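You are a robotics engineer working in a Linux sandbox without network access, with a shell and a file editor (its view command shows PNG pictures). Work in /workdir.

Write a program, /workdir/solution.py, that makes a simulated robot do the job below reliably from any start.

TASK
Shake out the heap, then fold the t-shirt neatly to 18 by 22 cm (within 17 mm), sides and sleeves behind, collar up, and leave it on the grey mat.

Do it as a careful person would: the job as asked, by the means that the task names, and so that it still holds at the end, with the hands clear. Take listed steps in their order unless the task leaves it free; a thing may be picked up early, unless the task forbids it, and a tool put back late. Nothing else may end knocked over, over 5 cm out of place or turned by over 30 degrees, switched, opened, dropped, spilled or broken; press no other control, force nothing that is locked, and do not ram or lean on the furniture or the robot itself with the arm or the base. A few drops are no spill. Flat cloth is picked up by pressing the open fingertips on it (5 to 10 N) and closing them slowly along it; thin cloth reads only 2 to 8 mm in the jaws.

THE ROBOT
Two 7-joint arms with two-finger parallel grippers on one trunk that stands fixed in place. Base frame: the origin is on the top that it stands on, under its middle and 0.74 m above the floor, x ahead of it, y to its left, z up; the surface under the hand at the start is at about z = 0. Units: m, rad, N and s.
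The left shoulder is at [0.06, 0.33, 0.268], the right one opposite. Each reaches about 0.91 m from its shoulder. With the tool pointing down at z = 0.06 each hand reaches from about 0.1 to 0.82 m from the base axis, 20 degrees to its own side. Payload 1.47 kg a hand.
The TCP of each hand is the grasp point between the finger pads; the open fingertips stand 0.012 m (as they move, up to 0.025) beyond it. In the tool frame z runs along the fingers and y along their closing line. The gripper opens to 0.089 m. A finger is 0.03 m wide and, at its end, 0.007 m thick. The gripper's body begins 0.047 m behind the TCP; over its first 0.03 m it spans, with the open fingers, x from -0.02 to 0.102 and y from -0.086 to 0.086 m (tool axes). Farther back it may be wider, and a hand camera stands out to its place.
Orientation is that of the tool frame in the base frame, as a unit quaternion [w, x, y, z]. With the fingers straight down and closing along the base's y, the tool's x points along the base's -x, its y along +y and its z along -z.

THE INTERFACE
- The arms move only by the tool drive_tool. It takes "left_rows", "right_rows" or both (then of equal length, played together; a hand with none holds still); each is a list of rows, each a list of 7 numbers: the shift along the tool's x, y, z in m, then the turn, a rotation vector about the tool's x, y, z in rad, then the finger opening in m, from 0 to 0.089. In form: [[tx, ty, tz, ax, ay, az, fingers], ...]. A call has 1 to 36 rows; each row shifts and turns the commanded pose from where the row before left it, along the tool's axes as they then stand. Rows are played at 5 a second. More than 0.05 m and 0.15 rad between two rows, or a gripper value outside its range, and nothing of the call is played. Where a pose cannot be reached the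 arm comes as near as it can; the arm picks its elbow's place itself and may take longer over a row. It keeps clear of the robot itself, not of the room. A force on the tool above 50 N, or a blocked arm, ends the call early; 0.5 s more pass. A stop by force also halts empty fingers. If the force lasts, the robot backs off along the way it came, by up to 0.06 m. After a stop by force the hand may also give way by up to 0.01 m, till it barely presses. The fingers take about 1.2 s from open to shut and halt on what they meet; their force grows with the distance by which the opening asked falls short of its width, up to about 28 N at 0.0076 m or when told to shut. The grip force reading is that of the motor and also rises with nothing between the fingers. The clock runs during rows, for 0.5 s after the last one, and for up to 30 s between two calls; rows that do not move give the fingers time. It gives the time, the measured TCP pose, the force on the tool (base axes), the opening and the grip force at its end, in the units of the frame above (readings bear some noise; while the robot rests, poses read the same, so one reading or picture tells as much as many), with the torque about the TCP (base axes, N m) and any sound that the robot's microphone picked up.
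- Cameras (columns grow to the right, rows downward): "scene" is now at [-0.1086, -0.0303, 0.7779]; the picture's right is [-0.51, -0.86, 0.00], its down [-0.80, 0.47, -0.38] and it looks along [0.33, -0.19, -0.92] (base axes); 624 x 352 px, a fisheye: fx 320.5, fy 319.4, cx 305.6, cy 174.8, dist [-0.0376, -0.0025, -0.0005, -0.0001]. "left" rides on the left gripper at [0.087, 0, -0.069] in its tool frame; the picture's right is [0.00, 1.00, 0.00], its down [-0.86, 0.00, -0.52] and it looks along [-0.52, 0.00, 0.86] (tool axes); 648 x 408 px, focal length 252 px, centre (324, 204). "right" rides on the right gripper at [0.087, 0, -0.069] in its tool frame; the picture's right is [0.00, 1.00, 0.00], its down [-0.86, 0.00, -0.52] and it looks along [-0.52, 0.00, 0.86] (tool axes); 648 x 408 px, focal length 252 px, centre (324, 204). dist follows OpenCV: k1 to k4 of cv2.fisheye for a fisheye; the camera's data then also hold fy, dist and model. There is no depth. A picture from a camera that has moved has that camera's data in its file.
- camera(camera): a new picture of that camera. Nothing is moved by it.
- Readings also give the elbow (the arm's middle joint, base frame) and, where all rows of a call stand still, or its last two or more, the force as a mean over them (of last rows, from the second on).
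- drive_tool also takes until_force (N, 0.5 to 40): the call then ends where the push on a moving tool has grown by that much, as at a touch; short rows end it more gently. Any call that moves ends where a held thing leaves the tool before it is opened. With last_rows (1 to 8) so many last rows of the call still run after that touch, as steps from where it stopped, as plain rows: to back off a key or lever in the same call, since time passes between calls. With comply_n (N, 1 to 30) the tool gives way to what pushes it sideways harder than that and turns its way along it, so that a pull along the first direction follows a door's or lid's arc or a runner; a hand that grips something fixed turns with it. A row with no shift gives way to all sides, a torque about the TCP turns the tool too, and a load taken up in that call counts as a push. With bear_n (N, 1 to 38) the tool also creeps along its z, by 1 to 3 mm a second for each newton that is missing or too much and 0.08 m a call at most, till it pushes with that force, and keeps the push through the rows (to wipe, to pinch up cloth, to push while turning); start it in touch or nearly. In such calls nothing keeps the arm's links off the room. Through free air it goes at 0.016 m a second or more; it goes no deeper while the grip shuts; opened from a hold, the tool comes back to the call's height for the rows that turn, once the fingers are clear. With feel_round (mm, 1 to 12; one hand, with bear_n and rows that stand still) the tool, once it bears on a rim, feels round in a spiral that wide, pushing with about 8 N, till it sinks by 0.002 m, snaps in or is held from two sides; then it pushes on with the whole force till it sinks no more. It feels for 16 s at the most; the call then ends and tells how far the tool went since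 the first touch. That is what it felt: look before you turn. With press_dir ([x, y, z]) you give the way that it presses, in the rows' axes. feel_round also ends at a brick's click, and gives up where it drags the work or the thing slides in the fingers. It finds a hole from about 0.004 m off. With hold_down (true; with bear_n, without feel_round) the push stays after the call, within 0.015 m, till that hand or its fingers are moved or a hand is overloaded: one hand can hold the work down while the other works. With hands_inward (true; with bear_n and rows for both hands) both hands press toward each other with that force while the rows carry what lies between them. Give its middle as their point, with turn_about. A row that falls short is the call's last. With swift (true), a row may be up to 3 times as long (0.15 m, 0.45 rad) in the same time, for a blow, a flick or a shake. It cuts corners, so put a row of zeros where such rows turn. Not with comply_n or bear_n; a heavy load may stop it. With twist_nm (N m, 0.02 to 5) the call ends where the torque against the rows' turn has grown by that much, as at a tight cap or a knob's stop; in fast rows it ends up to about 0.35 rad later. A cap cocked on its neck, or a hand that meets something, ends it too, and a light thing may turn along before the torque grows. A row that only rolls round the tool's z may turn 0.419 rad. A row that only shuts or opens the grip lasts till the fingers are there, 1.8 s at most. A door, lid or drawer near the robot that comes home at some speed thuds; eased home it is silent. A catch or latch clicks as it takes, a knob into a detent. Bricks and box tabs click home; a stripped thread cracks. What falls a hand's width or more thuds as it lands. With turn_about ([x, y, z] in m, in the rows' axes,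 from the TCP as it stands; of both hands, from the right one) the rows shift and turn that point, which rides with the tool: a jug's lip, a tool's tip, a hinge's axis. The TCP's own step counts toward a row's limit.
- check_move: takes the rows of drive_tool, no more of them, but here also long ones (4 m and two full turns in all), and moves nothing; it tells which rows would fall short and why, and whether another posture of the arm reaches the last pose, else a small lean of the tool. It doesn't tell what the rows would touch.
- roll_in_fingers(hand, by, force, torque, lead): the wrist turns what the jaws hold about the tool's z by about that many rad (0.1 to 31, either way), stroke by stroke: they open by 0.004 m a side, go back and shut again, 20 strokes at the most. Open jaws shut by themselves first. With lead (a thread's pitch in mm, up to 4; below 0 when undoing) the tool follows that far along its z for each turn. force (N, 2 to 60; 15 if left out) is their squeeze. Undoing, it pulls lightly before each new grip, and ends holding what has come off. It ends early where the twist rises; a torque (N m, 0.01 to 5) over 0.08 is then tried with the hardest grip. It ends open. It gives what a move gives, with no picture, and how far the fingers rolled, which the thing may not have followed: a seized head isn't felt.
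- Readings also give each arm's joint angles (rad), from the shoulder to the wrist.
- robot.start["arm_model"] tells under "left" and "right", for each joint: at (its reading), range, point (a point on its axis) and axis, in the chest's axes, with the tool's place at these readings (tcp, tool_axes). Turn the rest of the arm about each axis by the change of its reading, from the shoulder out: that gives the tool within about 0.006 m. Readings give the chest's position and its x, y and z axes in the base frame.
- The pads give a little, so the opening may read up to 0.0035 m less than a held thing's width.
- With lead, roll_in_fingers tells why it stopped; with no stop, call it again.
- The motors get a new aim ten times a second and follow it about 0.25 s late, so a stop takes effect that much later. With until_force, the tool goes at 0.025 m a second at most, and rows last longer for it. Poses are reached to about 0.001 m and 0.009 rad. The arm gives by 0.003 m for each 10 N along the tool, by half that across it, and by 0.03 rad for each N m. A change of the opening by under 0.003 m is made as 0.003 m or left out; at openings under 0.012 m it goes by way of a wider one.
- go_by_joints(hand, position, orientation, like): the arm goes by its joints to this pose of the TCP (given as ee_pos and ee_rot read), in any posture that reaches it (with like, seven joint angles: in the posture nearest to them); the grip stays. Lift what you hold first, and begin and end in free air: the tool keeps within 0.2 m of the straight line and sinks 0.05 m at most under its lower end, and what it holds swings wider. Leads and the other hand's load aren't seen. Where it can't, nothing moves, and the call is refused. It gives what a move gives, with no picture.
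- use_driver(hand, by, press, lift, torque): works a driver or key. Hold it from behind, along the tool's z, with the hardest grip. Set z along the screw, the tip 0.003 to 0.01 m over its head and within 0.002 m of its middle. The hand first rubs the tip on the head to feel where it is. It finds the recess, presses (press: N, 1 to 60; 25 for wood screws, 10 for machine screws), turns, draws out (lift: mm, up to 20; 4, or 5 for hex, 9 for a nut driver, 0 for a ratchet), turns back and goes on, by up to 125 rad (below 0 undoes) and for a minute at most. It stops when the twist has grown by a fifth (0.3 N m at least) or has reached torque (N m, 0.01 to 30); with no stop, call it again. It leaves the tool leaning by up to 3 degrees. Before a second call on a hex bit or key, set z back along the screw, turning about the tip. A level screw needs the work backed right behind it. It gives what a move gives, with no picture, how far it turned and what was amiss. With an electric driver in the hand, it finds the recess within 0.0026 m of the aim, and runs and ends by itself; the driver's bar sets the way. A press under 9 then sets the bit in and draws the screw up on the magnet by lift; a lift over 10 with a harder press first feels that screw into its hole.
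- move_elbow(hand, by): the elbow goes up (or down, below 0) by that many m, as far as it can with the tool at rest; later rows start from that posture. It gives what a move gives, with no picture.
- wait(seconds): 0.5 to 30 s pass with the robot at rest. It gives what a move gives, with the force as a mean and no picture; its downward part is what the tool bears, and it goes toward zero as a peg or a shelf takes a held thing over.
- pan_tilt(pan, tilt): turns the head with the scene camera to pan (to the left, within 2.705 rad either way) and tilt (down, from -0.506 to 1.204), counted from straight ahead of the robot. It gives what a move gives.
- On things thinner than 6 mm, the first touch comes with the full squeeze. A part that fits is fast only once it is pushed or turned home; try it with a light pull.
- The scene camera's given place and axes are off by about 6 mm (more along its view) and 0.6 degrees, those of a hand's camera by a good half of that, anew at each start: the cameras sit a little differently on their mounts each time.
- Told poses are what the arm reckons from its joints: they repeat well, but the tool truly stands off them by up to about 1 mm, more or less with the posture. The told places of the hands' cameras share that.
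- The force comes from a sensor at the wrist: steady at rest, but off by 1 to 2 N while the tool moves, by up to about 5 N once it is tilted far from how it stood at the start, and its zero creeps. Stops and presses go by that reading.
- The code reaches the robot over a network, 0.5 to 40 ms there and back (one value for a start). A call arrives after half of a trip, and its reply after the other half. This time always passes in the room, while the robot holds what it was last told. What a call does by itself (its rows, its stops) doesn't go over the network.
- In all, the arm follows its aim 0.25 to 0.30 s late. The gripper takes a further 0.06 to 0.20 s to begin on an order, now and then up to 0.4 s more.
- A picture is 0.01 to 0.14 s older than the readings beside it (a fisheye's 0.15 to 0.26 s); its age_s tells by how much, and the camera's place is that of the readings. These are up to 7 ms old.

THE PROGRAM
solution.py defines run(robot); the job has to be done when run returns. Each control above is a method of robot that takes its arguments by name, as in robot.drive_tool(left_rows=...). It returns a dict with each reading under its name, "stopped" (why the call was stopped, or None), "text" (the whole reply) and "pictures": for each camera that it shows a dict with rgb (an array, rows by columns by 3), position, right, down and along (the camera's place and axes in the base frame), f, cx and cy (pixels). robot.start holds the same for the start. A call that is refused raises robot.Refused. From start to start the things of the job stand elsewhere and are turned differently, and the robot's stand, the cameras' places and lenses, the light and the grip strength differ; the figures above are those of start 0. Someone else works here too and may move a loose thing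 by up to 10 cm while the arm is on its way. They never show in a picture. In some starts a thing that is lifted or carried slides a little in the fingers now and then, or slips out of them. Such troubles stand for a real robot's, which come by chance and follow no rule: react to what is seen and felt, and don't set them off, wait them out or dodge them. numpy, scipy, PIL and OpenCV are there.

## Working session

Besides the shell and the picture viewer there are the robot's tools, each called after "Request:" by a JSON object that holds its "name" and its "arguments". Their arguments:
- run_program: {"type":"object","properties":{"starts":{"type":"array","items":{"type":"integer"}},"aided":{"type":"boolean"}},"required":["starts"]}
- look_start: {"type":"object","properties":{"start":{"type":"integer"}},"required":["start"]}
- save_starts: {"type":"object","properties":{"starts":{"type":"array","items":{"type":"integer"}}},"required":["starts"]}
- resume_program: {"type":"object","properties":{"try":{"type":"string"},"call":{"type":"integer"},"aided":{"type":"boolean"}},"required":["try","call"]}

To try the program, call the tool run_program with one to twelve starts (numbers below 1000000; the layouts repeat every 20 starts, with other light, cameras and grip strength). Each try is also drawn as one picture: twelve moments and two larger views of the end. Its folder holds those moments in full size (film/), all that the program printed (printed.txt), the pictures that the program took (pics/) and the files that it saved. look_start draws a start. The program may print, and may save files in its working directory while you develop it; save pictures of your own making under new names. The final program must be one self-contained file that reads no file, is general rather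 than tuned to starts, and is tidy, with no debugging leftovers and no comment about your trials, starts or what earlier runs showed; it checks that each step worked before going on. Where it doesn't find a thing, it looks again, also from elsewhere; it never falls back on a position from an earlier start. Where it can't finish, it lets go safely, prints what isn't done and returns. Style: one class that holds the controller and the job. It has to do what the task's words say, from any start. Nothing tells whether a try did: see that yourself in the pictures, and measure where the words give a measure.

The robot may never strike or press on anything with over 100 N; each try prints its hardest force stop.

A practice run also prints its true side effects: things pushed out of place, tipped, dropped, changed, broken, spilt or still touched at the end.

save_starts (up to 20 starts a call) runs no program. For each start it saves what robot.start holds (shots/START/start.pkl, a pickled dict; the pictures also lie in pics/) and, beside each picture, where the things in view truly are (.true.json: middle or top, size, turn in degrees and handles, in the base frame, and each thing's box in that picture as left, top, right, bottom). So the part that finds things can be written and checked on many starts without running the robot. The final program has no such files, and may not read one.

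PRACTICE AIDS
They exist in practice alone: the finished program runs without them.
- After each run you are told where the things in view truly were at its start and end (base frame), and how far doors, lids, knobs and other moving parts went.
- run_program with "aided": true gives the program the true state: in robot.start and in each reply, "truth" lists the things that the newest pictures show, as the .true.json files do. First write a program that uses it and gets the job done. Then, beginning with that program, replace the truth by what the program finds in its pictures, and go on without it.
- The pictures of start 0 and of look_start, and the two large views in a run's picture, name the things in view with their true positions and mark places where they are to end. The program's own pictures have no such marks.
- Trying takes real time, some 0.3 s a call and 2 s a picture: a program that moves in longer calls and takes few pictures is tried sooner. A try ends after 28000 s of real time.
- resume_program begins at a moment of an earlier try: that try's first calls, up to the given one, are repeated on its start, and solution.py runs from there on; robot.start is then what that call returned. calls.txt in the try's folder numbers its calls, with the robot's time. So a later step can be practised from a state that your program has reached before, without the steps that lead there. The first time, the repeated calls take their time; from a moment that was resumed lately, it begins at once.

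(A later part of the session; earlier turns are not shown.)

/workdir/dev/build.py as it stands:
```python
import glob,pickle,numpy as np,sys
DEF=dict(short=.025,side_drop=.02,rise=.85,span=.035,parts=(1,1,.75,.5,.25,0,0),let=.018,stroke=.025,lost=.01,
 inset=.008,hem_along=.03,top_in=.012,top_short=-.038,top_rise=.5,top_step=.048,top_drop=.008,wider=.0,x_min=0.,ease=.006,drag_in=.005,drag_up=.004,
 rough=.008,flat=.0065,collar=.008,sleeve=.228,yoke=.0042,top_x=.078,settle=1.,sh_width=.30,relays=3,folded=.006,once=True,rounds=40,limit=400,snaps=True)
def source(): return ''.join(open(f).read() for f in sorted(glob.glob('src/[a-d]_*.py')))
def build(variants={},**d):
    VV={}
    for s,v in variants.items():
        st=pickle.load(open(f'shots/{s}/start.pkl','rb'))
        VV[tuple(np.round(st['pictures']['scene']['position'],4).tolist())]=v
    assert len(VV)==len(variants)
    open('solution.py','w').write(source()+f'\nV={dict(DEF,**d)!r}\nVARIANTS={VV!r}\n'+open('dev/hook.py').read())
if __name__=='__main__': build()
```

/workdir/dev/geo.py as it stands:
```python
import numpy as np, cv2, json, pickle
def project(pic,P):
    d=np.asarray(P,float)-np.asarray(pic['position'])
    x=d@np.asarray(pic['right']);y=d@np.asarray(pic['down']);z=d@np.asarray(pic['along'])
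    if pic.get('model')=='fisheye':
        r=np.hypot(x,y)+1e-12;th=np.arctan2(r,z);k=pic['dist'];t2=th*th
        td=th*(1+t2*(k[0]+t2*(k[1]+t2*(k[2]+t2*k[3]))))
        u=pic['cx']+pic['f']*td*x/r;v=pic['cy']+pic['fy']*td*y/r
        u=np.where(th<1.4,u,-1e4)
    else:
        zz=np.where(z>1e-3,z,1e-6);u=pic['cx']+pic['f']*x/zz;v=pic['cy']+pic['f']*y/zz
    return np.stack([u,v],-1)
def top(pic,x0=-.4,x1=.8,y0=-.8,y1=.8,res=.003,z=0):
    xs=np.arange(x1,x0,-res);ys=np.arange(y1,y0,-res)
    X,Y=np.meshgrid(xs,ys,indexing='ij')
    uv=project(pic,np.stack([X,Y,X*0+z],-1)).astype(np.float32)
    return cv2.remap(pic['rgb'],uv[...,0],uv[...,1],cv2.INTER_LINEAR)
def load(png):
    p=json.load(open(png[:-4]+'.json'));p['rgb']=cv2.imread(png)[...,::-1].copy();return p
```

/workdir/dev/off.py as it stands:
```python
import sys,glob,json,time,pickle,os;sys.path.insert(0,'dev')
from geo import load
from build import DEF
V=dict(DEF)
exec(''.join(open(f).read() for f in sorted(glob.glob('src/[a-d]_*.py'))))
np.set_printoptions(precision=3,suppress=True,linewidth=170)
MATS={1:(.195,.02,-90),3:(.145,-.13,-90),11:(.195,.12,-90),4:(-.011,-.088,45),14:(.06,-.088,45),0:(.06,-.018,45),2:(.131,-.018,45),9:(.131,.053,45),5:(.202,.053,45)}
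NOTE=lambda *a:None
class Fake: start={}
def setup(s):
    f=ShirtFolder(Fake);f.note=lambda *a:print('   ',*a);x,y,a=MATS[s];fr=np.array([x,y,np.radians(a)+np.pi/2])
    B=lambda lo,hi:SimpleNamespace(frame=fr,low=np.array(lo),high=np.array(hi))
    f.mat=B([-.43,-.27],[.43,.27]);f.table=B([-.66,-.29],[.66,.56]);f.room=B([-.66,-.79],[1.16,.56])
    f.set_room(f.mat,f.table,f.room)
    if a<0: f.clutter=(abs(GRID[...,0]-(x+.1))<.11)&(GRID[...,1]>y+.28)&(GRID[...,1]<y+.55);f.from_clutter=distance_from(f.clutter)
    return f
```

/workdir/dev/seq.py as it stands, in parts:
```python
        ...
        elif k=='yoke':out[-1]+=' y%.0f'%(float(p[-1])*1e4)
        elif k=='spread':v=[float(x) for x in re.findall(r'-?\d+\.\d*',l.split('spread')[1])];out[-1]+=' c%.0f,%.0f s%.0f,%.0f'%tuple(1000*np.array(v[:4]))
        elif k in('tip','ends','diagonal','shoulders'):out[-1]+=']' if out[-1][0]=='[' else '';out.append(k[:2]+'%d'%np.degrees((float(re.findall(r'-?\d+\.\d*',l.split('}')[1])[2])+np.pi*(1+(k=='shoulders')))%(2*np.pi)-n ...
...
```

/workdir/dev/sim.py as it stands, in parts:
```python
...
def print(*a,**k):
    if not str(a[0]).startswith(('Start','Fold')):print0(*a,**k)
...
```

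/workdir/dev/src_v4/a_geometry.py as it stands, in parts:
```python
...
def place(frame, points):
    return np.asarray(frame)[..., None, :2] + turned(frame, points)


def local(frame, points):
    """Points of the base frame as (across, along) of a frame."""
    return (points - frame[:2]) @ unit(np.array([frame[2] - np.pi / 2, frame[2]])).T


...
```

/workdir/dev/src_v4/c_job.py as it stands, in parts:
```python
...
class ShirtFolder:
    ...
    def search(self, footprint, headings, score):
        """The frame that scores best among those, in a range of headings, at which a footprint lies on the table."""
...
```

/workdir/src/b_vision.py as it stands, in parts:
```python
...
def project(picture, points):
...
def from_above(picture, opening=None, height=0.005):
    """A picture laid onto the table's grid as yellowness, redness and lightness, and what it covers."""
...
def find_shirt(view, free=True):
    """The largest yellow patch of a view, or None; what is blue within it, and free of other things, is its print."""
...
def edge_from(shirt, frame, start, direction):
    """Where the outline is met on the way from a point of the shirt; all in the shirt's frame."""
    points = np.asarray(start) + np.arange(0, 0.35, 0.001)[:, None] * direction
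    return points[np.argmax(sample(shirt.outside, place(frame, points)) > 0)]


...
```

```bash
cd /workdir && grep -h " map " runs/029_*/log.txt | sed 's/namespace//g; s/array//g' | cut -c1-420; sed -n '/t188/,/t256/p' runs/029_start105/log.txt | cut -c1-260 | head -50; cat dev/m3.py; cat dev/sn.py
```

```text
t17.5 r32 p4 map (frame=([0.18 , 0.   , 0.785]), low=([-0.346, -0.526]), high=([0.2  , 0.334])) (frame=([0.18 , 0.   , 0.785]), low=([-0.626, -0.762]), high=([0.216, 0.564])) (frame=([0.18 , 0.   , 0.785]), low=([-0.626, -0.762]), high=([0.716, 1.064])) [0.413 0.372]
t17.1 r39 p4 map (frame=([0.18, 0.  , 0.  ]), low=([-0.448, -0.248]), high=([0.419, 0.298])) (frame=([0.18, 0.  , 0.  ]), low=([-0.674, -0.266]), high=([0.658, 0.59 ])) (frame=([0.18, 0.  , 0.  ]), low=([-0.674, -0.766]), high=([1.158, 0.59 ])) [ 0.368 -0.512]
t17.7 r33 p4 map (frame=([0.18 , 0.   , 0.785]), low=([-0.302, -0.472]), high=([0.248, 0.398])) (frame=([0.18 , 0.   , 0.785]), low=([-0.584, -0.708]), high=([0.266, 0.638])) (frame=([0.18 , 0.   , 0.785]), low=([-0.584, -0.708]), high=([0.766, 1.138])) [0.381 0.437]
t17.4 r37 p4 map (frame=([0.18, 0.  , 0.  ]), low=([-0.308, -0.304]), high=([0.55 , 0.236])) (frame=([0.18, 0.  , 0.  ]), low=([-0.538, -0.324]), high=([0.786, 0.522])) (frame=([0.18, 0.  , 0.  ]), low=([-0.538, -0.824]), high=([1.286, 0.522])) [ 0.271 -0.63 ]
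t17.8 r40 p4 map (frame=([0.18 , 0.   , 0.794]), low=([-0.348, -0.64 ]), high=([0.216, 0.244])) (frame=([0.18 , 0.   , 0.794]), low=([-0.626, -0.882]), high=([0.234, 0.482])) (frame=([0.18 , 0.   , 0.794]), low=([-0.626, -0.882]), high=([0.734, 0.982])) [0.346 0.349]
t17.2 r32 p4 map (frame=([0.18 , 0.   , 0.794]), low=([-0.302, -0.38 ]), high=([0.25 , 0.496])) (frame=([0.18 , 0.   , 0.794]), low=([-0.582, -0.608]), high=([0.266, 0.736])) (frame=([0.18 , 0.   , 0.794]), low=([-0.582, -0.608]), high=([0.766, 1.236])) [0.488 0.552]
t17.5 r35 p4 map (frame=([0.18 , 0.   , 0.009]), low=([-0.358, -0.252]), high=([0.512, 0.298])) (frame=([0.18 , 0.   , 0.009]), low=([-0.59 , -0.272]), high=([0.756, 0.59 ])) (frame=([0.18 , 0.   , 0.009]), low=([-0.59 , -0.772]), high=([1.256, 0.59 ])) [ 0.357 -0.624]
t17.2 r40 p4 map (frame=([0.18, 0.  , 0.  ]), low=([-0.462, -0.258]), high=([0.396, 0.284])) (frame=([0.18, 0.  , 0.  ]), low=([-0.688, -0.276]), high=([0.632, 0.568])) (frame=([0.18, 0.  , 0.  ]), low=([-0.688, -0.776]), high=([1.132, 0.568])) [ 0.346 -0.468]
t17.1 r33 p4 map (frame=([0.18, 0.  , 0.  ]), low=([-0.454, -0.258]), high=([0.416, 0.292])) (frame=([0.18, 0.  , 0.  ]), low=([-0.684, -0.276]), high=([0.66 , 0.584])) (frame=([0.18, 0.  , 0.  ]), low=([-0.684, -0.776]), high=([1.16 , 0.584])) [ 0.289 -0.454]
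t17.1 r30 p4 map (frame=([0.18 , 0.   , 0.794]), low=([-0.382, -0.424]), high=([0.2  , 0.438])) (frame=([0.18 , 0.   , 0.794]), low=([-0.628, -0.662]), high=([0.216, 0.676])) (frame=([0.18 , 0.   , 0.794]), low=([-0.628, -0.662]), high=([0.716, 1.176])) [0.374 0.504]
t16.9 r39 p4 map (frame=([0.18, 0.  , 0.  ]), low=([-0.558, -0.246]), high=([0.306, 0.3  ])) (frame=([0.18, 0.  , 0.  ]), low=([-0.794, -0.266]), high=([0.542, 0.588])) (frame=([0.18, 0.  , 0.  ]), low=([-0.794, -0.766]), high=([1.042, 0.588])) [ 0.337 -0.381]
t17.9 r39 p4 map (frame=([0.18 , 0.   , 0.785]), low=([-0.304, -0.57 ]), high=([0.248, 0.302])) (frame=([0.18 , 0.   , 0.785]), low=([-0.586, -0.806]), high=([0.264, 0.54 ])) (frame=([0.18 , 0.   , 0.785]), low=([-0.586, -0.806]), high=([0.764, 1.04 ])) [0.322 0.355]
t188.6 r1674 p16 look [0.317 0.186] 0.1398 0 True
t188.6 r1674 p16 whole [0.159 0.053 0.649] 0.0040 False
t188.6 r1674 p16 spread [0.018 0.023] [0.242 0.242] 0.4140
t188.6 r1674 p16 margins {1: 0.031, -1: -0.009, 0: -0.054}
t188.6 r1674 p16 side 1 0.0900 [0.231 0.315] [0.149 0.03 ]
t188.6 r1674 p16 carry {'left': array([[0.549, 0.06 , 0.028, 0.649, 0.   , 0.   ],       [0.395, 0.264, 0.048, 0.649, 0.   , 0.   ]]), 'right': array([[ 0.273, -0.047,  0.028,  0.649,  0.   ,  0.   ],       [ 0.217,  0.027,  0.048,  0.649,  0.   ,  0.   ]])} 0
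t188.6 r1674 p16 travel 0.0720 0.0180
t192.2 r1679 p17 hover left [ 0.    -0.002] 0.0161 0.0203
t192.2 r1680 p18 hover right [-0.002  0.   ] 0.0183 0.0312
t198.4 r1748 p18 held [('l', 0.0031, array([0.551, 0.058, 0.027]), [-0.7, 0.3, 5.9]), ('r', 0.0024, array([ 0.272, -0.046,  0.027]), [-0.4, 1.5, 5.8])]
t198.4 r1753 p20 snap pinched
t202.2 r1797 p20 held [('l', 0.0031, array([0.393, 0.263, 0.044]), [-0.1, 0.0, 0.7]), ('r', 0.0024, array([0.214, 0.026, 0.044]), [0.1, 0.3, -0.2])]
t202.2 r1800 p22 snap carried
t204.3 r1822 p22 travel 0.0760 0.0180
t207.3 r1828 p23 look [0.305 0.209] 0.1047 0 True
t207.3 r1828 p23 refit [0.166 0.045 0.684] 0.0043 [np.float64(0.09)]
t207.3 r1828 p23 margins {1: 0.03, -1: -0.008, 0: -0.061}
t207.3 r1828 p23 side -1 -0.0900 [-0.227  0.32 ] [-0.146  0.03 ]
t207.3 r1828 p23 carry {'left': array([[0.27 , 0.423, 0.028, 0.684, 0.   , 0.   ],       [0.427, 0.231, 0.048, 0.684, 0.   , 0.   ]]), 'right': array([[0.097, 0.178, 0.028, 0.684, 0.   , 0.   ],       [0.152, 0.11 , 0.048, 0.684, 0.   , 0.   ]])} -0.0065
t207.3 r1828 p23 travel -0.0062 -0.0082
t212.1 r1836 p23 setback stopped in row 1 (left hand): the arm was blocked (forearm on something outside); the commanded pose is now the measured one
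t214.0 r1839 p23 travel 0.0440 0.0180
t223.4 r1853 p23 travel 0.0695 0.0180
t228.5 r1860 p24 look [0.304 0.209] 0.1048 0 True
t228.5 r1860 p24 refit [0.165 0.046 0.684] 0.0043 [np.float64(0.09)]
t228.5 r1861 p24 margins {1: 0.03, -1: -0.008, 0: -0.061}
t228.5 r1861 p24 side -1 -0.0900 [-0.227  0.32 ] [-0.145  0.03 ]
t228.5 r1861 p24 carry {'left': array([[0.27 , 0.423, 0.028, 0.684, 0.   , 0.   ],       [0.427, 0.231, 0.048, 0.684, 0.   , 0.   ]]), 'right': array([[0.097, 0.177, 0.028, 0.684, 0.   , 0.   ],       [0.151, 0.111, 0.048, 0.684, 0.   , 0.   ]])} -0.0064
t228.5 r1861 p24 travel -0.0060 -0.0080
t232.7 r1866 p24 setback stopped in row 6 (left hand): the arm was blocked (forearm on something outside); the commanded pose is now the measured one
t232.7 r1867 p24 travel 0.0620 0.0180
t237.5 r1875 p24 travel 0.0690 0.0180
t241.9 r1882 p25 look [0.304 0.209] 0.1047 0 True
t241.9 r1882 p25 refit [0.165 0.045 0.684] 0.0043 [np.float64(0.09)]
t241.9 r1882 p25 margins {1: 0.03, -1: -0.008, 0: -0.06}
t241.9 r1882 p25 side -1 -0.0900 [-0.227  0.32 ] [-0.146  0.031]
t241.9 r1882 p25 carry {'left': array([[0.27 , 0.423, 0.028, 0.684, 0.   , 0.   ],       [0.427, 0.23 , 0.048, 0.684, 0.   , 0.   ]]), 'right': array([[0.097, 0.178, 0.028, 0.684, 0.   , 0.   ],       [0.152, 0.11 , 0.048, 0.684, 0.   , 0.   ]])} -0.0062
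t241.9 r1882 p25 travel -0.0059 -0.0079
t245.3 r1887 p25 setback stopped in row 6 (left hand): the arm was blocked (forearm on something outside); the commanded pose is now the measured one
t245.3 r1888 p25 travel 0.0616 0.0180
t251.1 r1897 p25 travel 0.0690 0.0180
t256.0 r1904 p26 look [0.304 0.209] 0.1048 0 True
import sys;sys.argv=sys.argv[:1];exec(open('dev/el2.py').read().split('R=[]')[0])
for r in sorted(glob.glob('runs/028_*')+glob.glob('runs/027_*')):
    F=sorted(f for f in glob.glob(r+'/pics/*scene.png') if '/000_' not in f);F=[F[i] for i in ([1,2,6] if '028' in r else [0,1,2])]
    o=[];NOTE=lambda *a:o.append('%.2f/%d'%a[3:]);map_table([from_above(load(f),None,0.) for f in F]);print(r,*o)
# snaps:  sn.py cols width run:name[:tmin-tmax] ...
import sys,glob,re,cv2,numpy as np
cols,w=int(sys.argv[1]),int(sys.argv[2]);ims=[]
for a in sys.argv[3:]:
    a=a.split(':');r='runs/'+a[0].replace('_','_start');lo,hi=map(float,a[2].split('-')) if len(a)>2 else (0,1e9)
    F=sorted(f for f in glob.glob(r+'/pics/*.png') if '/000_' not in f);last=0
    for l in open(r+'/log.txt'):
        m=re.match(r't(\S+) r\d+ p(\d+) (\S+) ?(\S*)',l)
        if not m:continue
        n=int(m[2])
        if (m[3]=='snap' and m[4] in a[1].split(',') or m[3] in a[1].split(',')) and lo<=float(m[1])<=hi:
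            for f in F[last if m[3]=='snap' else n-1:n]:
                im=cv2.imread(f)
                if 'scene' in f: im=im[:220,140:490]
                im=cv2.resize(im,(w,int(w*.63)),interpolation=cv2.INTER_AREA if w<im.shape[1] else cv2.INTER_CUBIC)
                cv2.putText(im,'%s t%d %s %s'%(a[0],float(m[1]),m[4],f[-9:-4]),(3,14),0,.5,(0,255,0),1);ims.append(im)
        last=n
while len(ims)%cols:ims.append(ims[0]*0)
cv2.imwrite('pics/s.png',np.vstack([np.hstack(ims[j:j+cols]) for j in range(0,len(ims),cols)]));print(len(ims))
```

```bash
cd /workdir && for r in runs/029_*; do echo $r; grep -E " (half|final) " $r/log.txt | cut -c1-200; done; cat dev/lk.py; cat dev/fl.py
```

```text
runs/029_start100
t329.2 r2788 p47 half [[ 0.077  0.383] [-0.079  0.397]] 0.0040
t358.4 r3010 p54 final 0.1917 0.2192 0.9103 723 0.0360
runs/029_start101
runs/029_start102
t246.9 r2045 p37 half [[ 0.078  0.376] [-0.078  0.411]] 0.0000
t277.6 r2349 p44 final 0.1806 0.2198 0.8839 901 0.0712
runs/029_start103
t478.6 r3911 p51 half [[ 0.077  0.398] [-0.079  0.397]] 0.0030
t514.0 r4127 p58 final 0.1836 0.2162 0.9332 944 0.0540
runs/029_start104
t332.2 r2832 p43 half [[ 0.078  0.389] [-0.078  0.392]] 0.0050
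t368.0 r3213 p50 final 0.1890 0.2105 0.9220 752 0.0570
runs/029_start105
runs/029_start106
t365.0 r2961 p38 half [[ 0.078  0.377] [-0.078  0.397]] 0.0020
t393.4 r3152 p43 half [[ 0.079  0.375] [-0.077  0.426]] 0.0300
t419.4 r3337 p50 final 0.1903 0.1990 0.9109 644 0.0781
runs/029_start107
t303.7 r2752 p36 half [[ 0.078  0.405] [-0.078  0.395]] 0.0020
t336.4 r3069 p43 final 0.1850 0.2156 0.9231 844 0.0660
runs/029_start108
t287.0 r2499 p36 half [[ 0.077  0.388] [-0.079  0.396]] 0.0060
t315.1 r2724 p43 final 0.1839 0.2084 0.9379 822 0.0840
runs/029_start109
t349.6 r2865 p42 half [[ 0.077  0.389] [-0.079  0.4  ]] 0.0040
t383.0 r3203 p49 final 0.1833 0.2056 0.9496 901 0.0613
runs/029_start111
t255.4 r2327 p32 half [[ 0.078  0.395] [-0.078  0.403]] 0.0030
t284.4 r2611 p39 final 0.1913 0.2098 0.9171 816 0.0860
runs/029_start114
t556.7 r4572 p54 half [[ 0.078  0.401] [-0.078  0.404]] 0.0050
t588.7 r4893 p61 final 0.1882 0.2037 0.9489 855 0.0825
# one row per run: every look, seen from above, centred on the shirt
exec(open('dev/off.py').read())
import re
def crop(p,c,half=.33,res=.003,z=.005):
    n=int(2*half/res);g=np.stack(np.mgrid[0:n,0:n],-1)*-res+c+half
    return cv2.remap(p['rgb'],project(p,np.dstack([g,g[...,0]*0+z])),None,1)[...,::-1].copy()
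if __name__=='__main__':
  res=float(sys.argv[1]);rows=[]
  for r in sys.argv[2:]:
    L=open(r+'/log.txt').read().split('\n');ims=[]
    for i,l in enumerate(L):
        m=re.match(r't(\S+) r\d+ p(\d+) look \[(.*?)\] (\S+) (\d+)',l)
        if not m:continue
        F=sorted(f for f in glob.glob(r+'/pics/*.png') if '/000_' not in f);p=load(F[int(m[2])-1])
        c=np.array(m[3].split(),float);im=crop(p,c,.31,res)
        act=''
        for l2 in L[i+1:]:
            w=l2.split()
            if len(w)<4:continue
            if w[3]=='look':break
            if w[3]=='yoke':act+='y%.1f '%(float(w[-1])*1e3)
            if w[3] in('tip','ends','diagonal','shoulders','setback','side','half','drags'):act+=w[3][:4]+' '
            if w[3] in('tip','ends','diagonal','shoulders','carry'):
                for q in re.findall(r"'(?:left|right)': array\(\[\[?(.*?)\]",l2):
                    q=np.array(q.split(','),float);cv2.circle(im,tuple(np.int32((c+.31-q[:2])/res)[::-1].tolist()),4,(0,0,255),1)
        cv2.putText(im,'%s t%d'%(r.split('start')[1],float(m[1])),(3,14),0,.5,(0,255,0),1);cv2.putText(im,act,(3,im.shape[0]-5),0,.45,(255,255,255),1);ims.append(im)
    rows.append(ims)
  n=max(map(len,rows));cv2.imwrite('pics/s.png',np.vstack([np.hstack(r+[r[0]*0]*(n-len(r))) for r in rows]))
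# fl.py cols res half run:t,t,...   rectified looks
import sys;A=sys.argv[1:];sys.argv=sys.argv[:1]
exec(open('dev/lk.py').read().split("if __name__")[0])
def looks(r):
    F=sorted(f for f in glob.glob(r+'/pics/*.png') if '/000_' not in f)
    for l in open(r+'/log.txt'):
        m=re.match(r't(\S+) r\d+ p(\d+) look \[(.*?)\] (\S+) (\d+)',l)
        if m:yield float(m[1]),F[int(m[2])-1],np.array(m[3].split(),float),l
if __name__=='__main__':
    cols,res,half=int(A[0]),float(A[1]),float(A[2]);ims=[]
    for a in A[3:]:
        r,ts=a.split(':');ts=[int(t) for t in ts.split(',')]
        for t,f,c,l in looks('runs/'+r.replace('_','_start')):
            if int(t) in ts:
                im=crop(load(f),c,half,res);cv2.putText(im,'%s t%d'%(r,t),(3,14),0,.5,(0,255,0),1);ims.append(im)
    while len(ims)%cols:ims.append(ims[0]*0)
    cv2.imwrite('pics/s.png',np.vstack([np.hstack(ims[j:j+cols]) for j in range(0,len(ims),cols)]))
```

```bash
cd /workdir && python3 dev/fl.py 5 .0009 .15 029_100:358 029_102:277 029_103:514 029_104:368 029_106:419 029_107:336 029_108:315 029_109:383 029_111:284 029_114:588 && cp pics/s.png pics/s1.png && python3 dev/fl.py 5 .0016 .25 029_100:329 029_102:246 029_103:478 029_104:332 029_106:365 029_107:303 029_108:287 029_109:349 029_111:255 029_114:556
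```

```text
(no output)
```

View /workdir/pics/s1.png

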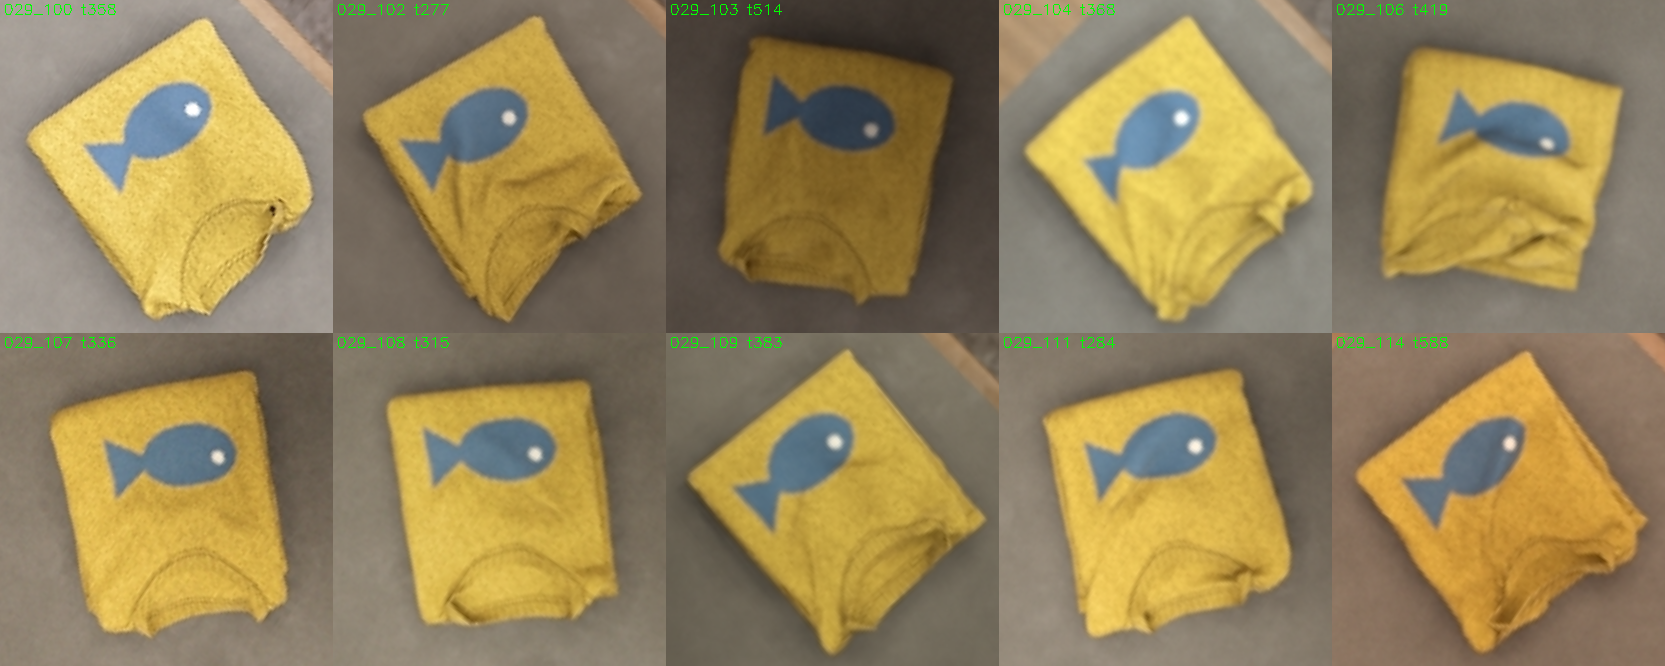

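View /workdir/pics/s.png

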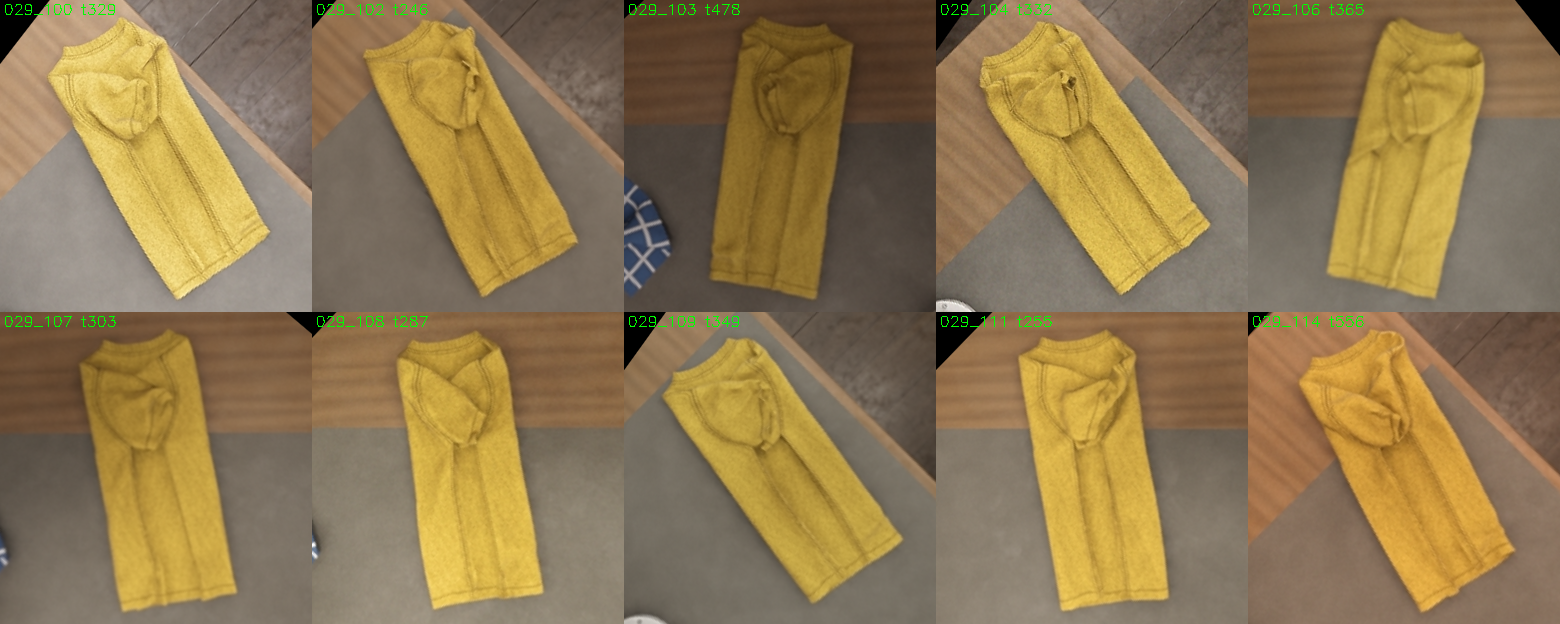

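```bash
cd /workdir && cat > dev/fin.py <<'E'
# fin.py RUN : the finished packages in the strip's frame
import sys;A=sys.argv[1:];sys.argv=sys.argv[:1]
exec(open('dev/lk.py').read().split("if __name__")[0])
ims=[]
for r in sum([sorted(glob.glob(f'runs/{a}_*')) for a in A],[]):
    F=sorted(f for f in glob.glob(r+'/pics/*.png') if '/000_' not in f)
    for l in open(r+'/log.txt'):
        w=l.split()
        if len(w)<5:continue
        if w[3]=='look':n=int(w[2][1:])
        if w[3]=='refit':fr=np.array(re.search(r'\[(.*?)\]',l)[1].split(),float)
        if w[3]=='half':h=[float(x) for x in re.findall(r'-?\d+\.\d*',l.split('half')[1])];s0=find_shirt(from_above(load(F[n-1]),.089,.013));top0=local(fr,s0.edge)[:,1].max()
        if w[3]=='final':
            p=load(F[n-1]);s=find_shirt(from_above(p,.089,.017));e=local(fr,s.edge)
            lo=[edge_from(s,fr,(a,.1),[0,-1])[1] for a in(-.075,-.05,0,.05,.075)];hi=[edge_from(s,fr,(a,.1),[0,1])[1] for a in(-.07,0,.07)]
            print(r[5:],'pinch',np.round([h[3],h[1]],3),'top0 %.3f hem %.3f'%(top0,h[4]),'lo',np.round(np.array(lo)*1e3),'min %.0f'%(1e3*e[:,1].min()),'hi',np.round(np.array(hi)*1e3),'x %.0f %.0f'%(1e3*e[:,0].min(),1e3*e[:,0].max()),*w[4:7])
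            g=np.stack(np.meshgrid(np.arange(-.12,.12,.0008),np.arange(.24,-.06,-.0008)),-1);q=place(fr,g)
            im=cv2.remap(p['rgb'],project(p,np.dstack([q,q[...,0]*0+.017])),None,1)[...,::-1].copy();y=int((.24-h[4])/.0008);cv2.line(im,(0,y),(300,y),(0,0,255));cv2.putText(im,r[5:],(3,14),0,.5,(0,255,0),1);ims.append(im)
while len(ims)%6:ims.append(ims[0]*0)
cv2.imwrite('pics/s.png',np.vstack([np.hstack(ims[j:j+6]) for j in range(0,len(ims),6)]))
E
python3 dev/fin.py 029; cat dev/e8.py; cat dev/off.py
```

```text
029_start100 pinch [0.397 0.383] top0 0.429 hem 0.004 lo [-11. -20. -17.   3.   6.] min -27 hi [191. 196. 199.] x -102 99 0.1917 0.2192 0.9103
029_start102 pinch [0.411 0.376] top0 0.428 hem 0.000 lo [-12. -33.  -7.   1.   4.] min -34 hi [186. 188. 191.] x -92 95 0.1806 0.2198 0.8839
029_start103 pinch [0.397 0.398] top0 0.429 hem 0.003 lo [ -4. -13. -11. -13.  -8.] min -18 hi [200. 201. 195.] x -94 92 0.1836 0.2162 0.9332
029_start104 pinch [0.392 0.389] top0 0.431 hem 0.005 lo [-15. -16. -10.  -5.   4.] min -19 hi [187. 195. 196.] x -97 96 0.1890 0.2105 0.9220
029_start106 pinch [0.426 0.375] top0 0.438 hem 0.030 lo [12. 17. 30. 29. 30.] min 12 hi [212. 217. 214.] x -103 89 0.1903 0.1990 0.9109
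029_start107 pinch [0.395 0.405] top0 0.428 hem 0.002 lo [ -6. -18. -15. -16. -21.] min -25 hi [186. 191. 191.] x -88 96 0.1850 0.2156 0.9231
029_start108 pinch [0.396 0.388] top0 0.426 hem 0.006 lo [  1.  -1.  -5. -10.   2.] min -10 hi [204. 201. 196.] x -87 94 0.1839 0.2084 0.9379
029_start109 pinch [0.4   0.389] top0 0.427 hem 0.004 lo [-15. -11.  -9.  -1.   1.] min -15 hi [189. 192. 195.] x -93 98 0.1833 0.2056 0.9496
029_start111 pinch [0.403 0.395] top0 0.432 hem 0.003 lo [-15. -13.  -8.  -7.   2.] min -17 hi [190. 196. 199.] x -91 103 0.1913 0.2098 0.9171
029_start114 pinch [0.404 0.401] top0 0.433 hem 0.005 lo [-23. -17.  -7. -10.  -6.] min -22 hi [179. 191. 195.] x -109 97 0.1882 0.2037 0.9489
import sys;sys.path.insert(0,'dev')
from build import build
v=eval('dict(%s)'%' '.join(sys.argv[1:]))
build({},**dict(dict(limit=9999,folds=[1,-1],head=0.),**v))
open('solution.py','a').write('''
import re
def _exp(self):
    self.note('variant',%r)
    self.get_ready()
    self.folds=list(V['folds']);self.frame=np.array([.17,0,V['head']]);self.hangs=['shoulders']
    try:
        for _ in range(V.get('steps',5)):
            if HALF in self.folds:
                print(self.faults(self.look()),_log[-2][:80],self.truth['top_z'])
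                self.opening={h:WIDE for h in HANDS};self.travel({'left':np.r_[self.shirt.middle+[0,.14],.13,-1.57,0,-.5]});self.snap('close','left')
                break
            self.next_step()
    except Setback as e:
        print(e);self.note('setback',e)
    print([re.findall(r"'[lr]', ([.\\d]+)",l) for l in _log if ' held ' in l])
ShirtFolder.run=_exp
'''%v)
import sys,glob,json,time,pickle,os;sys.path.insert(0,'dev')
from geo import load
from build import DEF
V=dict(DEF)
exec(''.join(open(f).read() for f in sorted(glob.glob('src/[a-d]_*.py'))))
np.set_printoptions(precision=3,suppress=True,linewidth=170)
MATS={1:(.195,.02,-90),3:(.145,-.13,-90),11:(.195,.12,-90),4:(-.011,-.088,45),14:(.06,-.088,45),0:(.06,-.018,45),2:(.131,-.018,45),9:(.131,.053,45),5:(.202,.053,45)}
NOTE=lambda *a:None
class Fake: start={}
def setup(s):
    f=ShirtFolder(Fake);f.note=lambda *a:print('   ',*a);x,y,a=MATS[s];fr=np.array([x,y,np.radians(a)+np.pi/2])
    B=lambda lo,hi:SimpleNamespace(frame=fr,low=np.array(lo),high=np.array(hi))
    f.mat=B([-.43,-.27],[.43,.27]);f.table=B([-.66,-.29],[.66,.56]);f.room=B([-.66,-.79],[1.16,.56])
    f.set_room(f.mat,f.table,f.room)
    if a<0: f.clutter=(abs(GRID[...,0]-(x+.1))<.11)&(GRID[...,1]>y+.28)&(GRID[...,1]<y+.55);f.from_clutter=distance_from(f.clutter)
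    return f
```

View /workdir/pics/s.png

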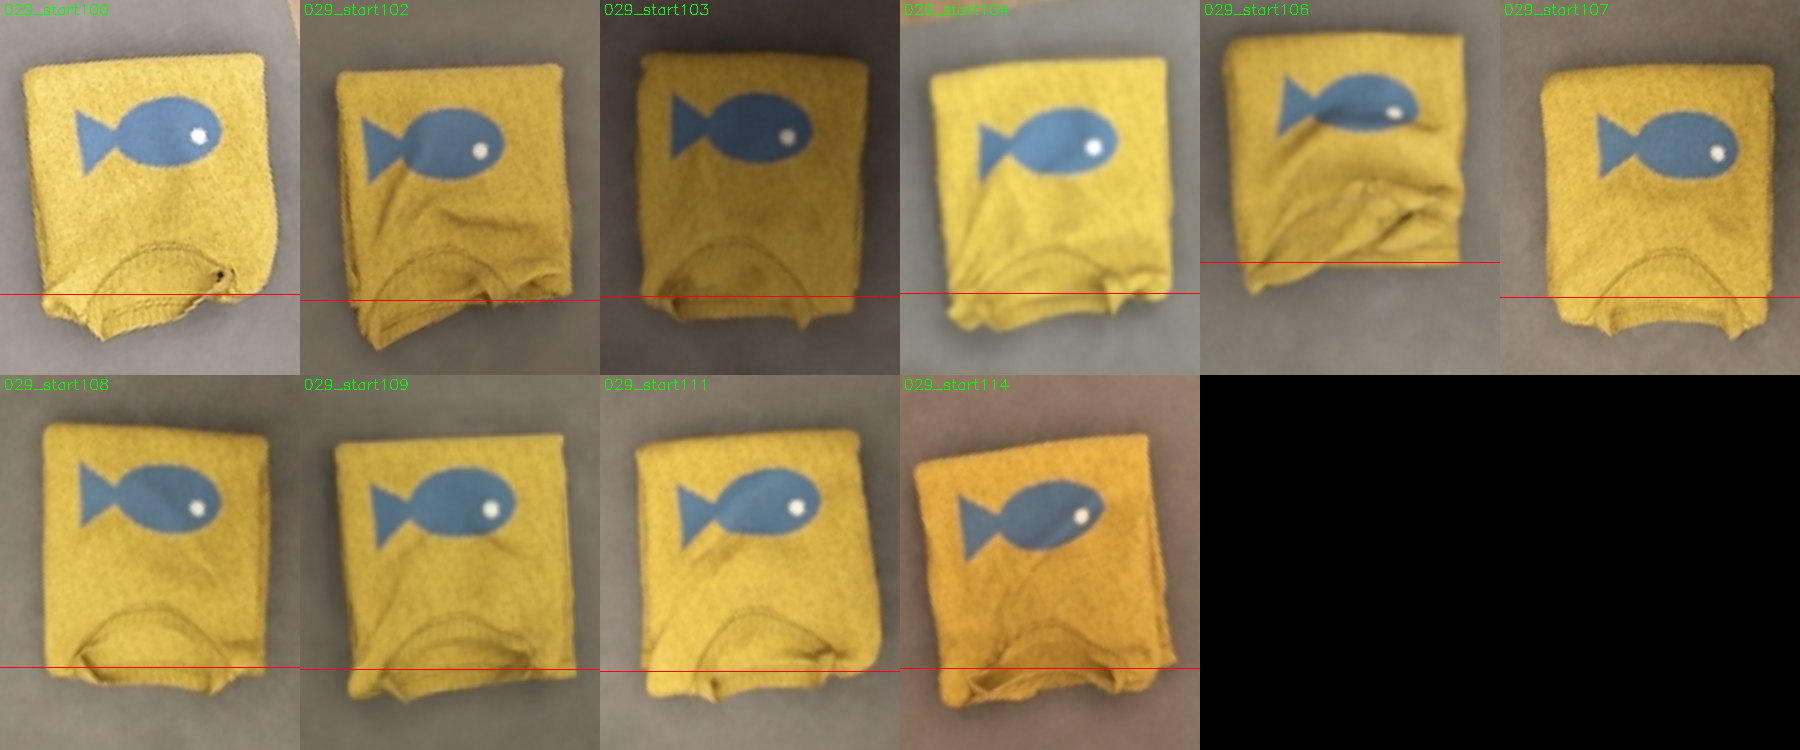

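```bash
cd /workdir && awk '{t=substr($1,2)+0; if(t>=203&&t<=234)print}' runs/029_start105/trace.txt | cut -c1-520; cat dev/el2.py; python3 - <<'E'
import pickle
s=pickle.load(open('/workdir/shots/5/start.pkl','rb'))
for j in s['arm_model']['left']['joints'] if 'joints' in s['arm_model']['left'] else s['arm_model']['left'].items():print(j)
E
```

```text
t203.2 drive_tool n2 l [0.395 0.262 0.048] el [0.099 0.322 0.563] q [ 0.16 -0.04  0.04  2.71  0.    0.48  0.85] f [-0.1  0.4  1. ] | r [0.215 0.026 0.048] el [ 0.086 -0.256  0.555] q [ 1.36  0.09 -0.2   2.54  0.05  0.52  0.48] f [-0.1  0.1  0. ] :: left joints allow a turn about the tool's z of: [3.84, -2.094] right joints allow a turn about the tool's z of: [2.618, -3.491]
t204.3 drive_tool n3 l [0.379 0.282 0.12 ] el [0.013 0.336 0.562] q [ 0.13 -0.34  0.01  2.72  0.01  0.75  0.79] f [-0.1  0.3  0.8] | r [0.199 0.046 0.12 ] el [ 0.075 -0.299  0.564] q [ 1.38 -0.06 -0.16  2.45 -0.02  0.75  0.58] f [-0.3  0.1 -0.3] :: left joints allow a turn about the tool's z of: [4.712, -2.967] right joints allow a turn about the tool's z of: [2.443, -3.665]
t207.3 drive_tool n12 l [0.47  0.349 0.299] el [0.044 0.341 0.565] q [ 0.15 -0.23 -0.17  2.08 -0.04  1.3  -0.01] f [-0.6  0.6  0.9] | r [0.303 0.132 0.519] el [ 0.086 -0.278  0.56 ] q [ 1.33  0.02 -0.25  1.28  0.01  1.5   0.  ] f [ 0.   0.2 -0.1] :: left joints allow a turn about the tool's z of: [3.142, -3.142] right joints allow a turn about the tool's z of: [2.967, -2.967]
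t210.5 drive_tool n9 l [0.322 0.415 0.165] el [-0.09   0.405  0.514] q [ 0.29 -0.74 -0.59  2.76 -0.43  1.07  0.56] f [0.3 0.2 1.2] | r [0.149 0.173 0.22 ] el [ 0.072 -0.254  0.556] q [ 1.42  0.09 -0.02  1.98 -0.04  0.99  0.64] f [ 0.1 -0.1  0. ] :: left joints allow a turn about the tool's z of: [4.189, -0.873] right joints allow a turn about the tool's z of: [2.443, -1.222] the left forearm leant on something, up to 12 N
t210.5 go_by_joints n0 l [0.322 0.415 0.165] el [-0.09   0.405  0.514] q [ 0.29 -0.74 -0.59  2.76 -0.43  1.07  0.56] f [0.3 0.2 1.2] :: left joints allow a turn about the tool's z of: [4.189, -0.873] right joints allow a turn about the tool's z of: [2.443, -1.222] the left forearm leant on something, up to 12 N
t212.1 drive_tool n3 l [0.32  0.418 0.164] el [-0.088  0.394  0.518] q [ 0.24 -0.72 -0.55  2.76 -0.4   1.06  0.53] f [-0.3  0.1  0.5] | r [0.149 0.173 0.22 ] el [ 0.072 -0.254  0.556] q [ 1.42  0.08 -0.02  1.99 -0.03  0.99  0.63] f [0.  0.2 0. ] :: left joints allow a turn about the tool's z of: [4.189, -0.524] right joints allow a turn about the tool's z of: [2.443, -1.047] the left forearm leant on something, up to 40 N hardest press of base, trunk or arm so far: 37 N stops so far: 1 stopped in row 1 (left hand):
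t213.0 drive_tool n2 l [0.32  0.418 0.164] el [-0.088  0.394  0.518] q [ 0.24 -0.72 -0.55  2.76 -0.4   1.06  0.53] f [-0.4  0.   0.5] | r [0.149 0.173 0.22 ] el [ 0.076 -0.238  0.551] q [ 1.41  0.14 -0.02  1.89  0.    1.11  0.6 ] f [0.1 0.2 0.2] :: left joints allow a turn about the tool's z of: [4.189, -0.873] right joints allow a turn about the tool's z of: [2.443, -1.047] hardest press of base, trunk or arm so far: 37 N stops so far: 1
t213.0 go_by_joints n0 l [0.32  0.418 0.164] el [-0.088  0.394  0.518] q [ 0.24 -0.72 -0.55  2.76 -0.4   1.06  0.53] f [-0.4  0.   0.5] :: left joints allow a turn about the tool's z of: [4.189, -0.873] right joints allow a turn about the tool's z of: [2.443, -1.047] hardest press of base, trunk or arm so far: 37 N stops so far: 1
t214.0 drive_tool n2 l [0.321 0.418 0.193] el [-0.1    0.394  0.511] q [ 0.23 -0.77 -0.5   2.71 -0.38  1.15  0.53] f [0.  0.2 0.4] | r [0.15  0.174 0.249] el [ 0.075 -0.242  0.552] q [ 1.4   0.13 -0.01  1.83 -0.    1.19  0.61] f [-0.3  0.4 -0.1] :: left joints allow a turn about the tool's z of: [4.363, -1.396] right joints allow a turn about the tool's z of: [2.443, -3.665] hardest press of base, trunk or arm so far: 37 N stops so far: 1
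t214.0 go_by_joints n0 l [0.321 0.418 0.193] el [-0.1    0.394  0.511] q [ 0.23 -0.77 -0.5   2.71 -0.38  1.15  0.53] f [0.  0.2 0.4] :: left joints allow a turn about the tool's z of: [4.363, -1.396] right joints allow a turn about the tool's z of: [2.443, -3.665] hardest press of base, trunk or arm so far: 37 N stops so far: 1
t216.6 drive_tool n10 l [0.412 0.386 0.257] el [-0.011  0.394  0.55 ] q [ 0.46 -0.47 -0.52  2.34 -0.24  1.23  0.27] f [-0.3  0.2  0.7] | r [ 0.44  -0.106  0.282] el [ 0.081 -0.333  0.565] q [ 0.91 -0.13 -0.36  2.02 -0.04  1.25  0.25] f [-0.2  0.  -0.1] :: left joints allow a turn about the tool's z of: [4.189, -2.967] right joints allow a turn about the tool's z of: [2.793, -3.316] hardest press of base, trunk or arm so far: 37 N stops so far: 1
t218.1 go_by_joints n0 l [0.411 0.386 0.257] el [-0.006  0.313  0.558] q [-0.22 -0.41  0.05  2.36  0.02  1.19  0.03] f [-0.4  0.   0.6] :: hardest press of base, trunk or arm so far: 37 N stops so far: 1
t220.0 drive_tool n6 l [0.47 0.35 0.3 ] el [0.046 0.323 0.565] q [-0.15 -0.23  0.09  2.07  0.02  1.3  -0.07] f [0.  0.  0.8] | r [ 0.469 -0.351  0.301] el [ 0.042 -0.392  0.559] q [ 0.74 -0.32 -0.69  2.08 -0.21  1.31  0.14] f [-0.1  0.2 -0.2] :: left joints allow a turn about the tool's z of: [2.967, -3.142] right joints allow a turn about the tool's z of: [2.967, -4.014] hardest press of base, trunk or arm so far: 37 N stops so far: 1
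t221.7 go_by_joints n0 r [ 0.47  -0.349  0.3  ] el [ 0.043 -0.325  0.565] q [-0.12 -0.24  0.06  2.08  0.01  1.29 -0.05] f [-0.1  0.3  0.5] :: hardest press of base, trunk or arm so far: 37 N stops so far: 1
t222.6 go_by_joints n0 l [0.47  0.35  0.299] el [0.045 0.329 0.565] q [-0.05 -0.23  0.    2.07 -0.    1.3  -0.05] f [ 0.  -0.1  0.8] :: hardest press of base, trunk or arm so far: 37 N stops so far: 1
t223.4 go_by_joints n0 r [ 0.47 -0.35  0.3 ] el [ 0.043 -0.33   0.565] q [-0.04 -0.24 -0.01  2.08 -0.01  1.29 -0.04] f [0.  0.3 0. ] :: hardest press of base, trunk or arm so far: 37 N stops so far: 1
t227.0 drive_tool n11 r [0.387 0.025 0.434] el [ 0.056 -0.311  0.565] q [ 0.36 -0.16  0.37  1.68  0.17  1.37 -0.12] f [-0.2  0.   0.1] :: right joints allow a turn about the tool's z of: [3.142, -2.967] hardest press of base, trunk or arm so far: 37 N stops so far: 1
t228.5 drive_tool n4 r [0.276 0.144 0.479] el [ 0.066 -0.293  0.563] q [ 0.52 -0.07  0.59  1.49  0.04  1.36 -0.02] f [-0.3  0.2  0.3] :: right joints allow a turn about the tool's z of: [3.142, -2.967] hardest press of base, trunk or arm so far: 37 N stops so far: 1
t232.7 drive_tool n9 l [0.385 0.395 0.223] el [-0.033  0.477  0.51 ] q [ 0.79 -0.74 -0.82  2.48 -0.55  1.26  0.58] f [0.2 0.  0.8] | r [0.198 0.166 0.321] el [ 0.063 -0.287  0.563] q [ 0.59 -0.04  0.71  1.87 -0.01  1.12  0.36] f [-0.3  0.2  0.1] :: left joints allow a turn about the tool's z of: [4.189, -2.967] right joints allow a turn about the tool's z of: [2.618, -3.316] the left forearm leant on something, up to 97 N hardest press of base, trunk or arm so far: 92 N stops so far: 2 stopped in row 6 (left hand):
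import sys;B=sys.argv[1:];exec(open('dev/off.py').read());import re
def mat(s):
    if s%20==0:return np.array([.06,-.018]),np.pi/4
    for f in sorted(glob.glob(f'shots/{s%20}/pics/*.true.json')):
        for t in json.load(open(f))['things']:
            if 'mat' in t['name']:return np.array(t['top'][:2]),np.radians(t['yaw'])
R=[]
for f in sum([sorted(glob.glob(f'runs/{b}_*/trace.txt')) for b in B],[]):
    m=[l for l in open(f.replace('trace','log')) if ' map ' in l]
    if not m:continue
    s=int(re.search(r'start(\d+)',f)[1]);c,a=mat(s);fr=np.r_[c,a+np.pi/2]
    v=[np.array(x.split(','),float) for x in re.findall(r'array\(\[(.*?)\]',m[0])]
    P=local(fr,place(v[6],[v[7],v[8]]));T=local(fr,place(v[3],[v[4],v[5]]))
    if os.environ.get('M'):print(s,c,np.degrees(a),'room',P.min(0),P.max(0),'table',T.min(0),T.max(0))
    room=SimpleNamespace(frame=fr,low=np.array([-.66,-.8]),high=np.array([1.16,.56]))
    for l in open(f):
        for k in re.finditer(r'\b([lr]) \[([^\]]*)\] el \[([^\]]*)\] q \[([^\]]*)\] f \[([^\]]*)\]',l):
            h={'l':'left','r':'right'}[k[1]];p,e,q,F=(np.array(k[i].split(),float) for i in(2,3,4,5));b=heading(p[:2]-SHOULDER[h])
            d=inside(room,e[:2]);g=np.array([inside(room,e[:2]+s) for s in 1e-3*np.eye(2)])-d
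            R.append((d,np.degrees(wrap(heading(-g)-b)),h[0],f[5:-10],l.split()[0],l.split()[1],(e[:2]-SHOULDER[h])@unit(b),(e[:2]-SHOULDER[h])@unit(b+np.pi/2),p,q,'BLOCK' if 'blocked' in l else ''))
R.sort(key=lambda r:r[0])
for r in R[:int(os.environ.get('N',30))]:print('d %.3f dir %4.0f %s %s %s %s out %.3f aside %.3f %s %s %s'%r)
('at', [-0.85347, -0.67492, 0.43371, 2.28115, 0.26477, 1.49121, 2.6077])
('range', [[-3.05433, 3.05433], [-2.02458, 2.05949], [-3.05433, 3.05433], [-0.05236, 3.15905], [-3.05433, 3.05433], [-1.65806, 3.10669], [-3.05433, 3.05433]])
('point', [[0.06, 0.33, 0.0], [0.06, 0.33, 0.0], [-0.0603, 0.192, 0.2288], [-0.0193, 0.2056, 0.2586], [0.291, 0.363, 0.3059], [0.291, 0.363, 0.3059], [0.3566, 0.4015, 0.209]])
('axis', [[0.0, 0.0, -1.0], [-0.7536, 0.6573, 0.0], [0.4107, 0.4709, -0.7808], [-0.4682, 0.8437, 0.2626], [-0.861, -0.5024, 0.0793], [-0.5039, 0.8638, 0.0018], [0.0007, -0.0017, 1.0]])
('slides', [False, False, False, False, False, False, False])
('tcp', [0.3565, 0.4017, 0.0592])
('tool_axes', [[-1.0, 0.0058, 0.0007], [0.0058, 1.0, 0.0017], [-0.0007, 0.0017, -1.0]])
```

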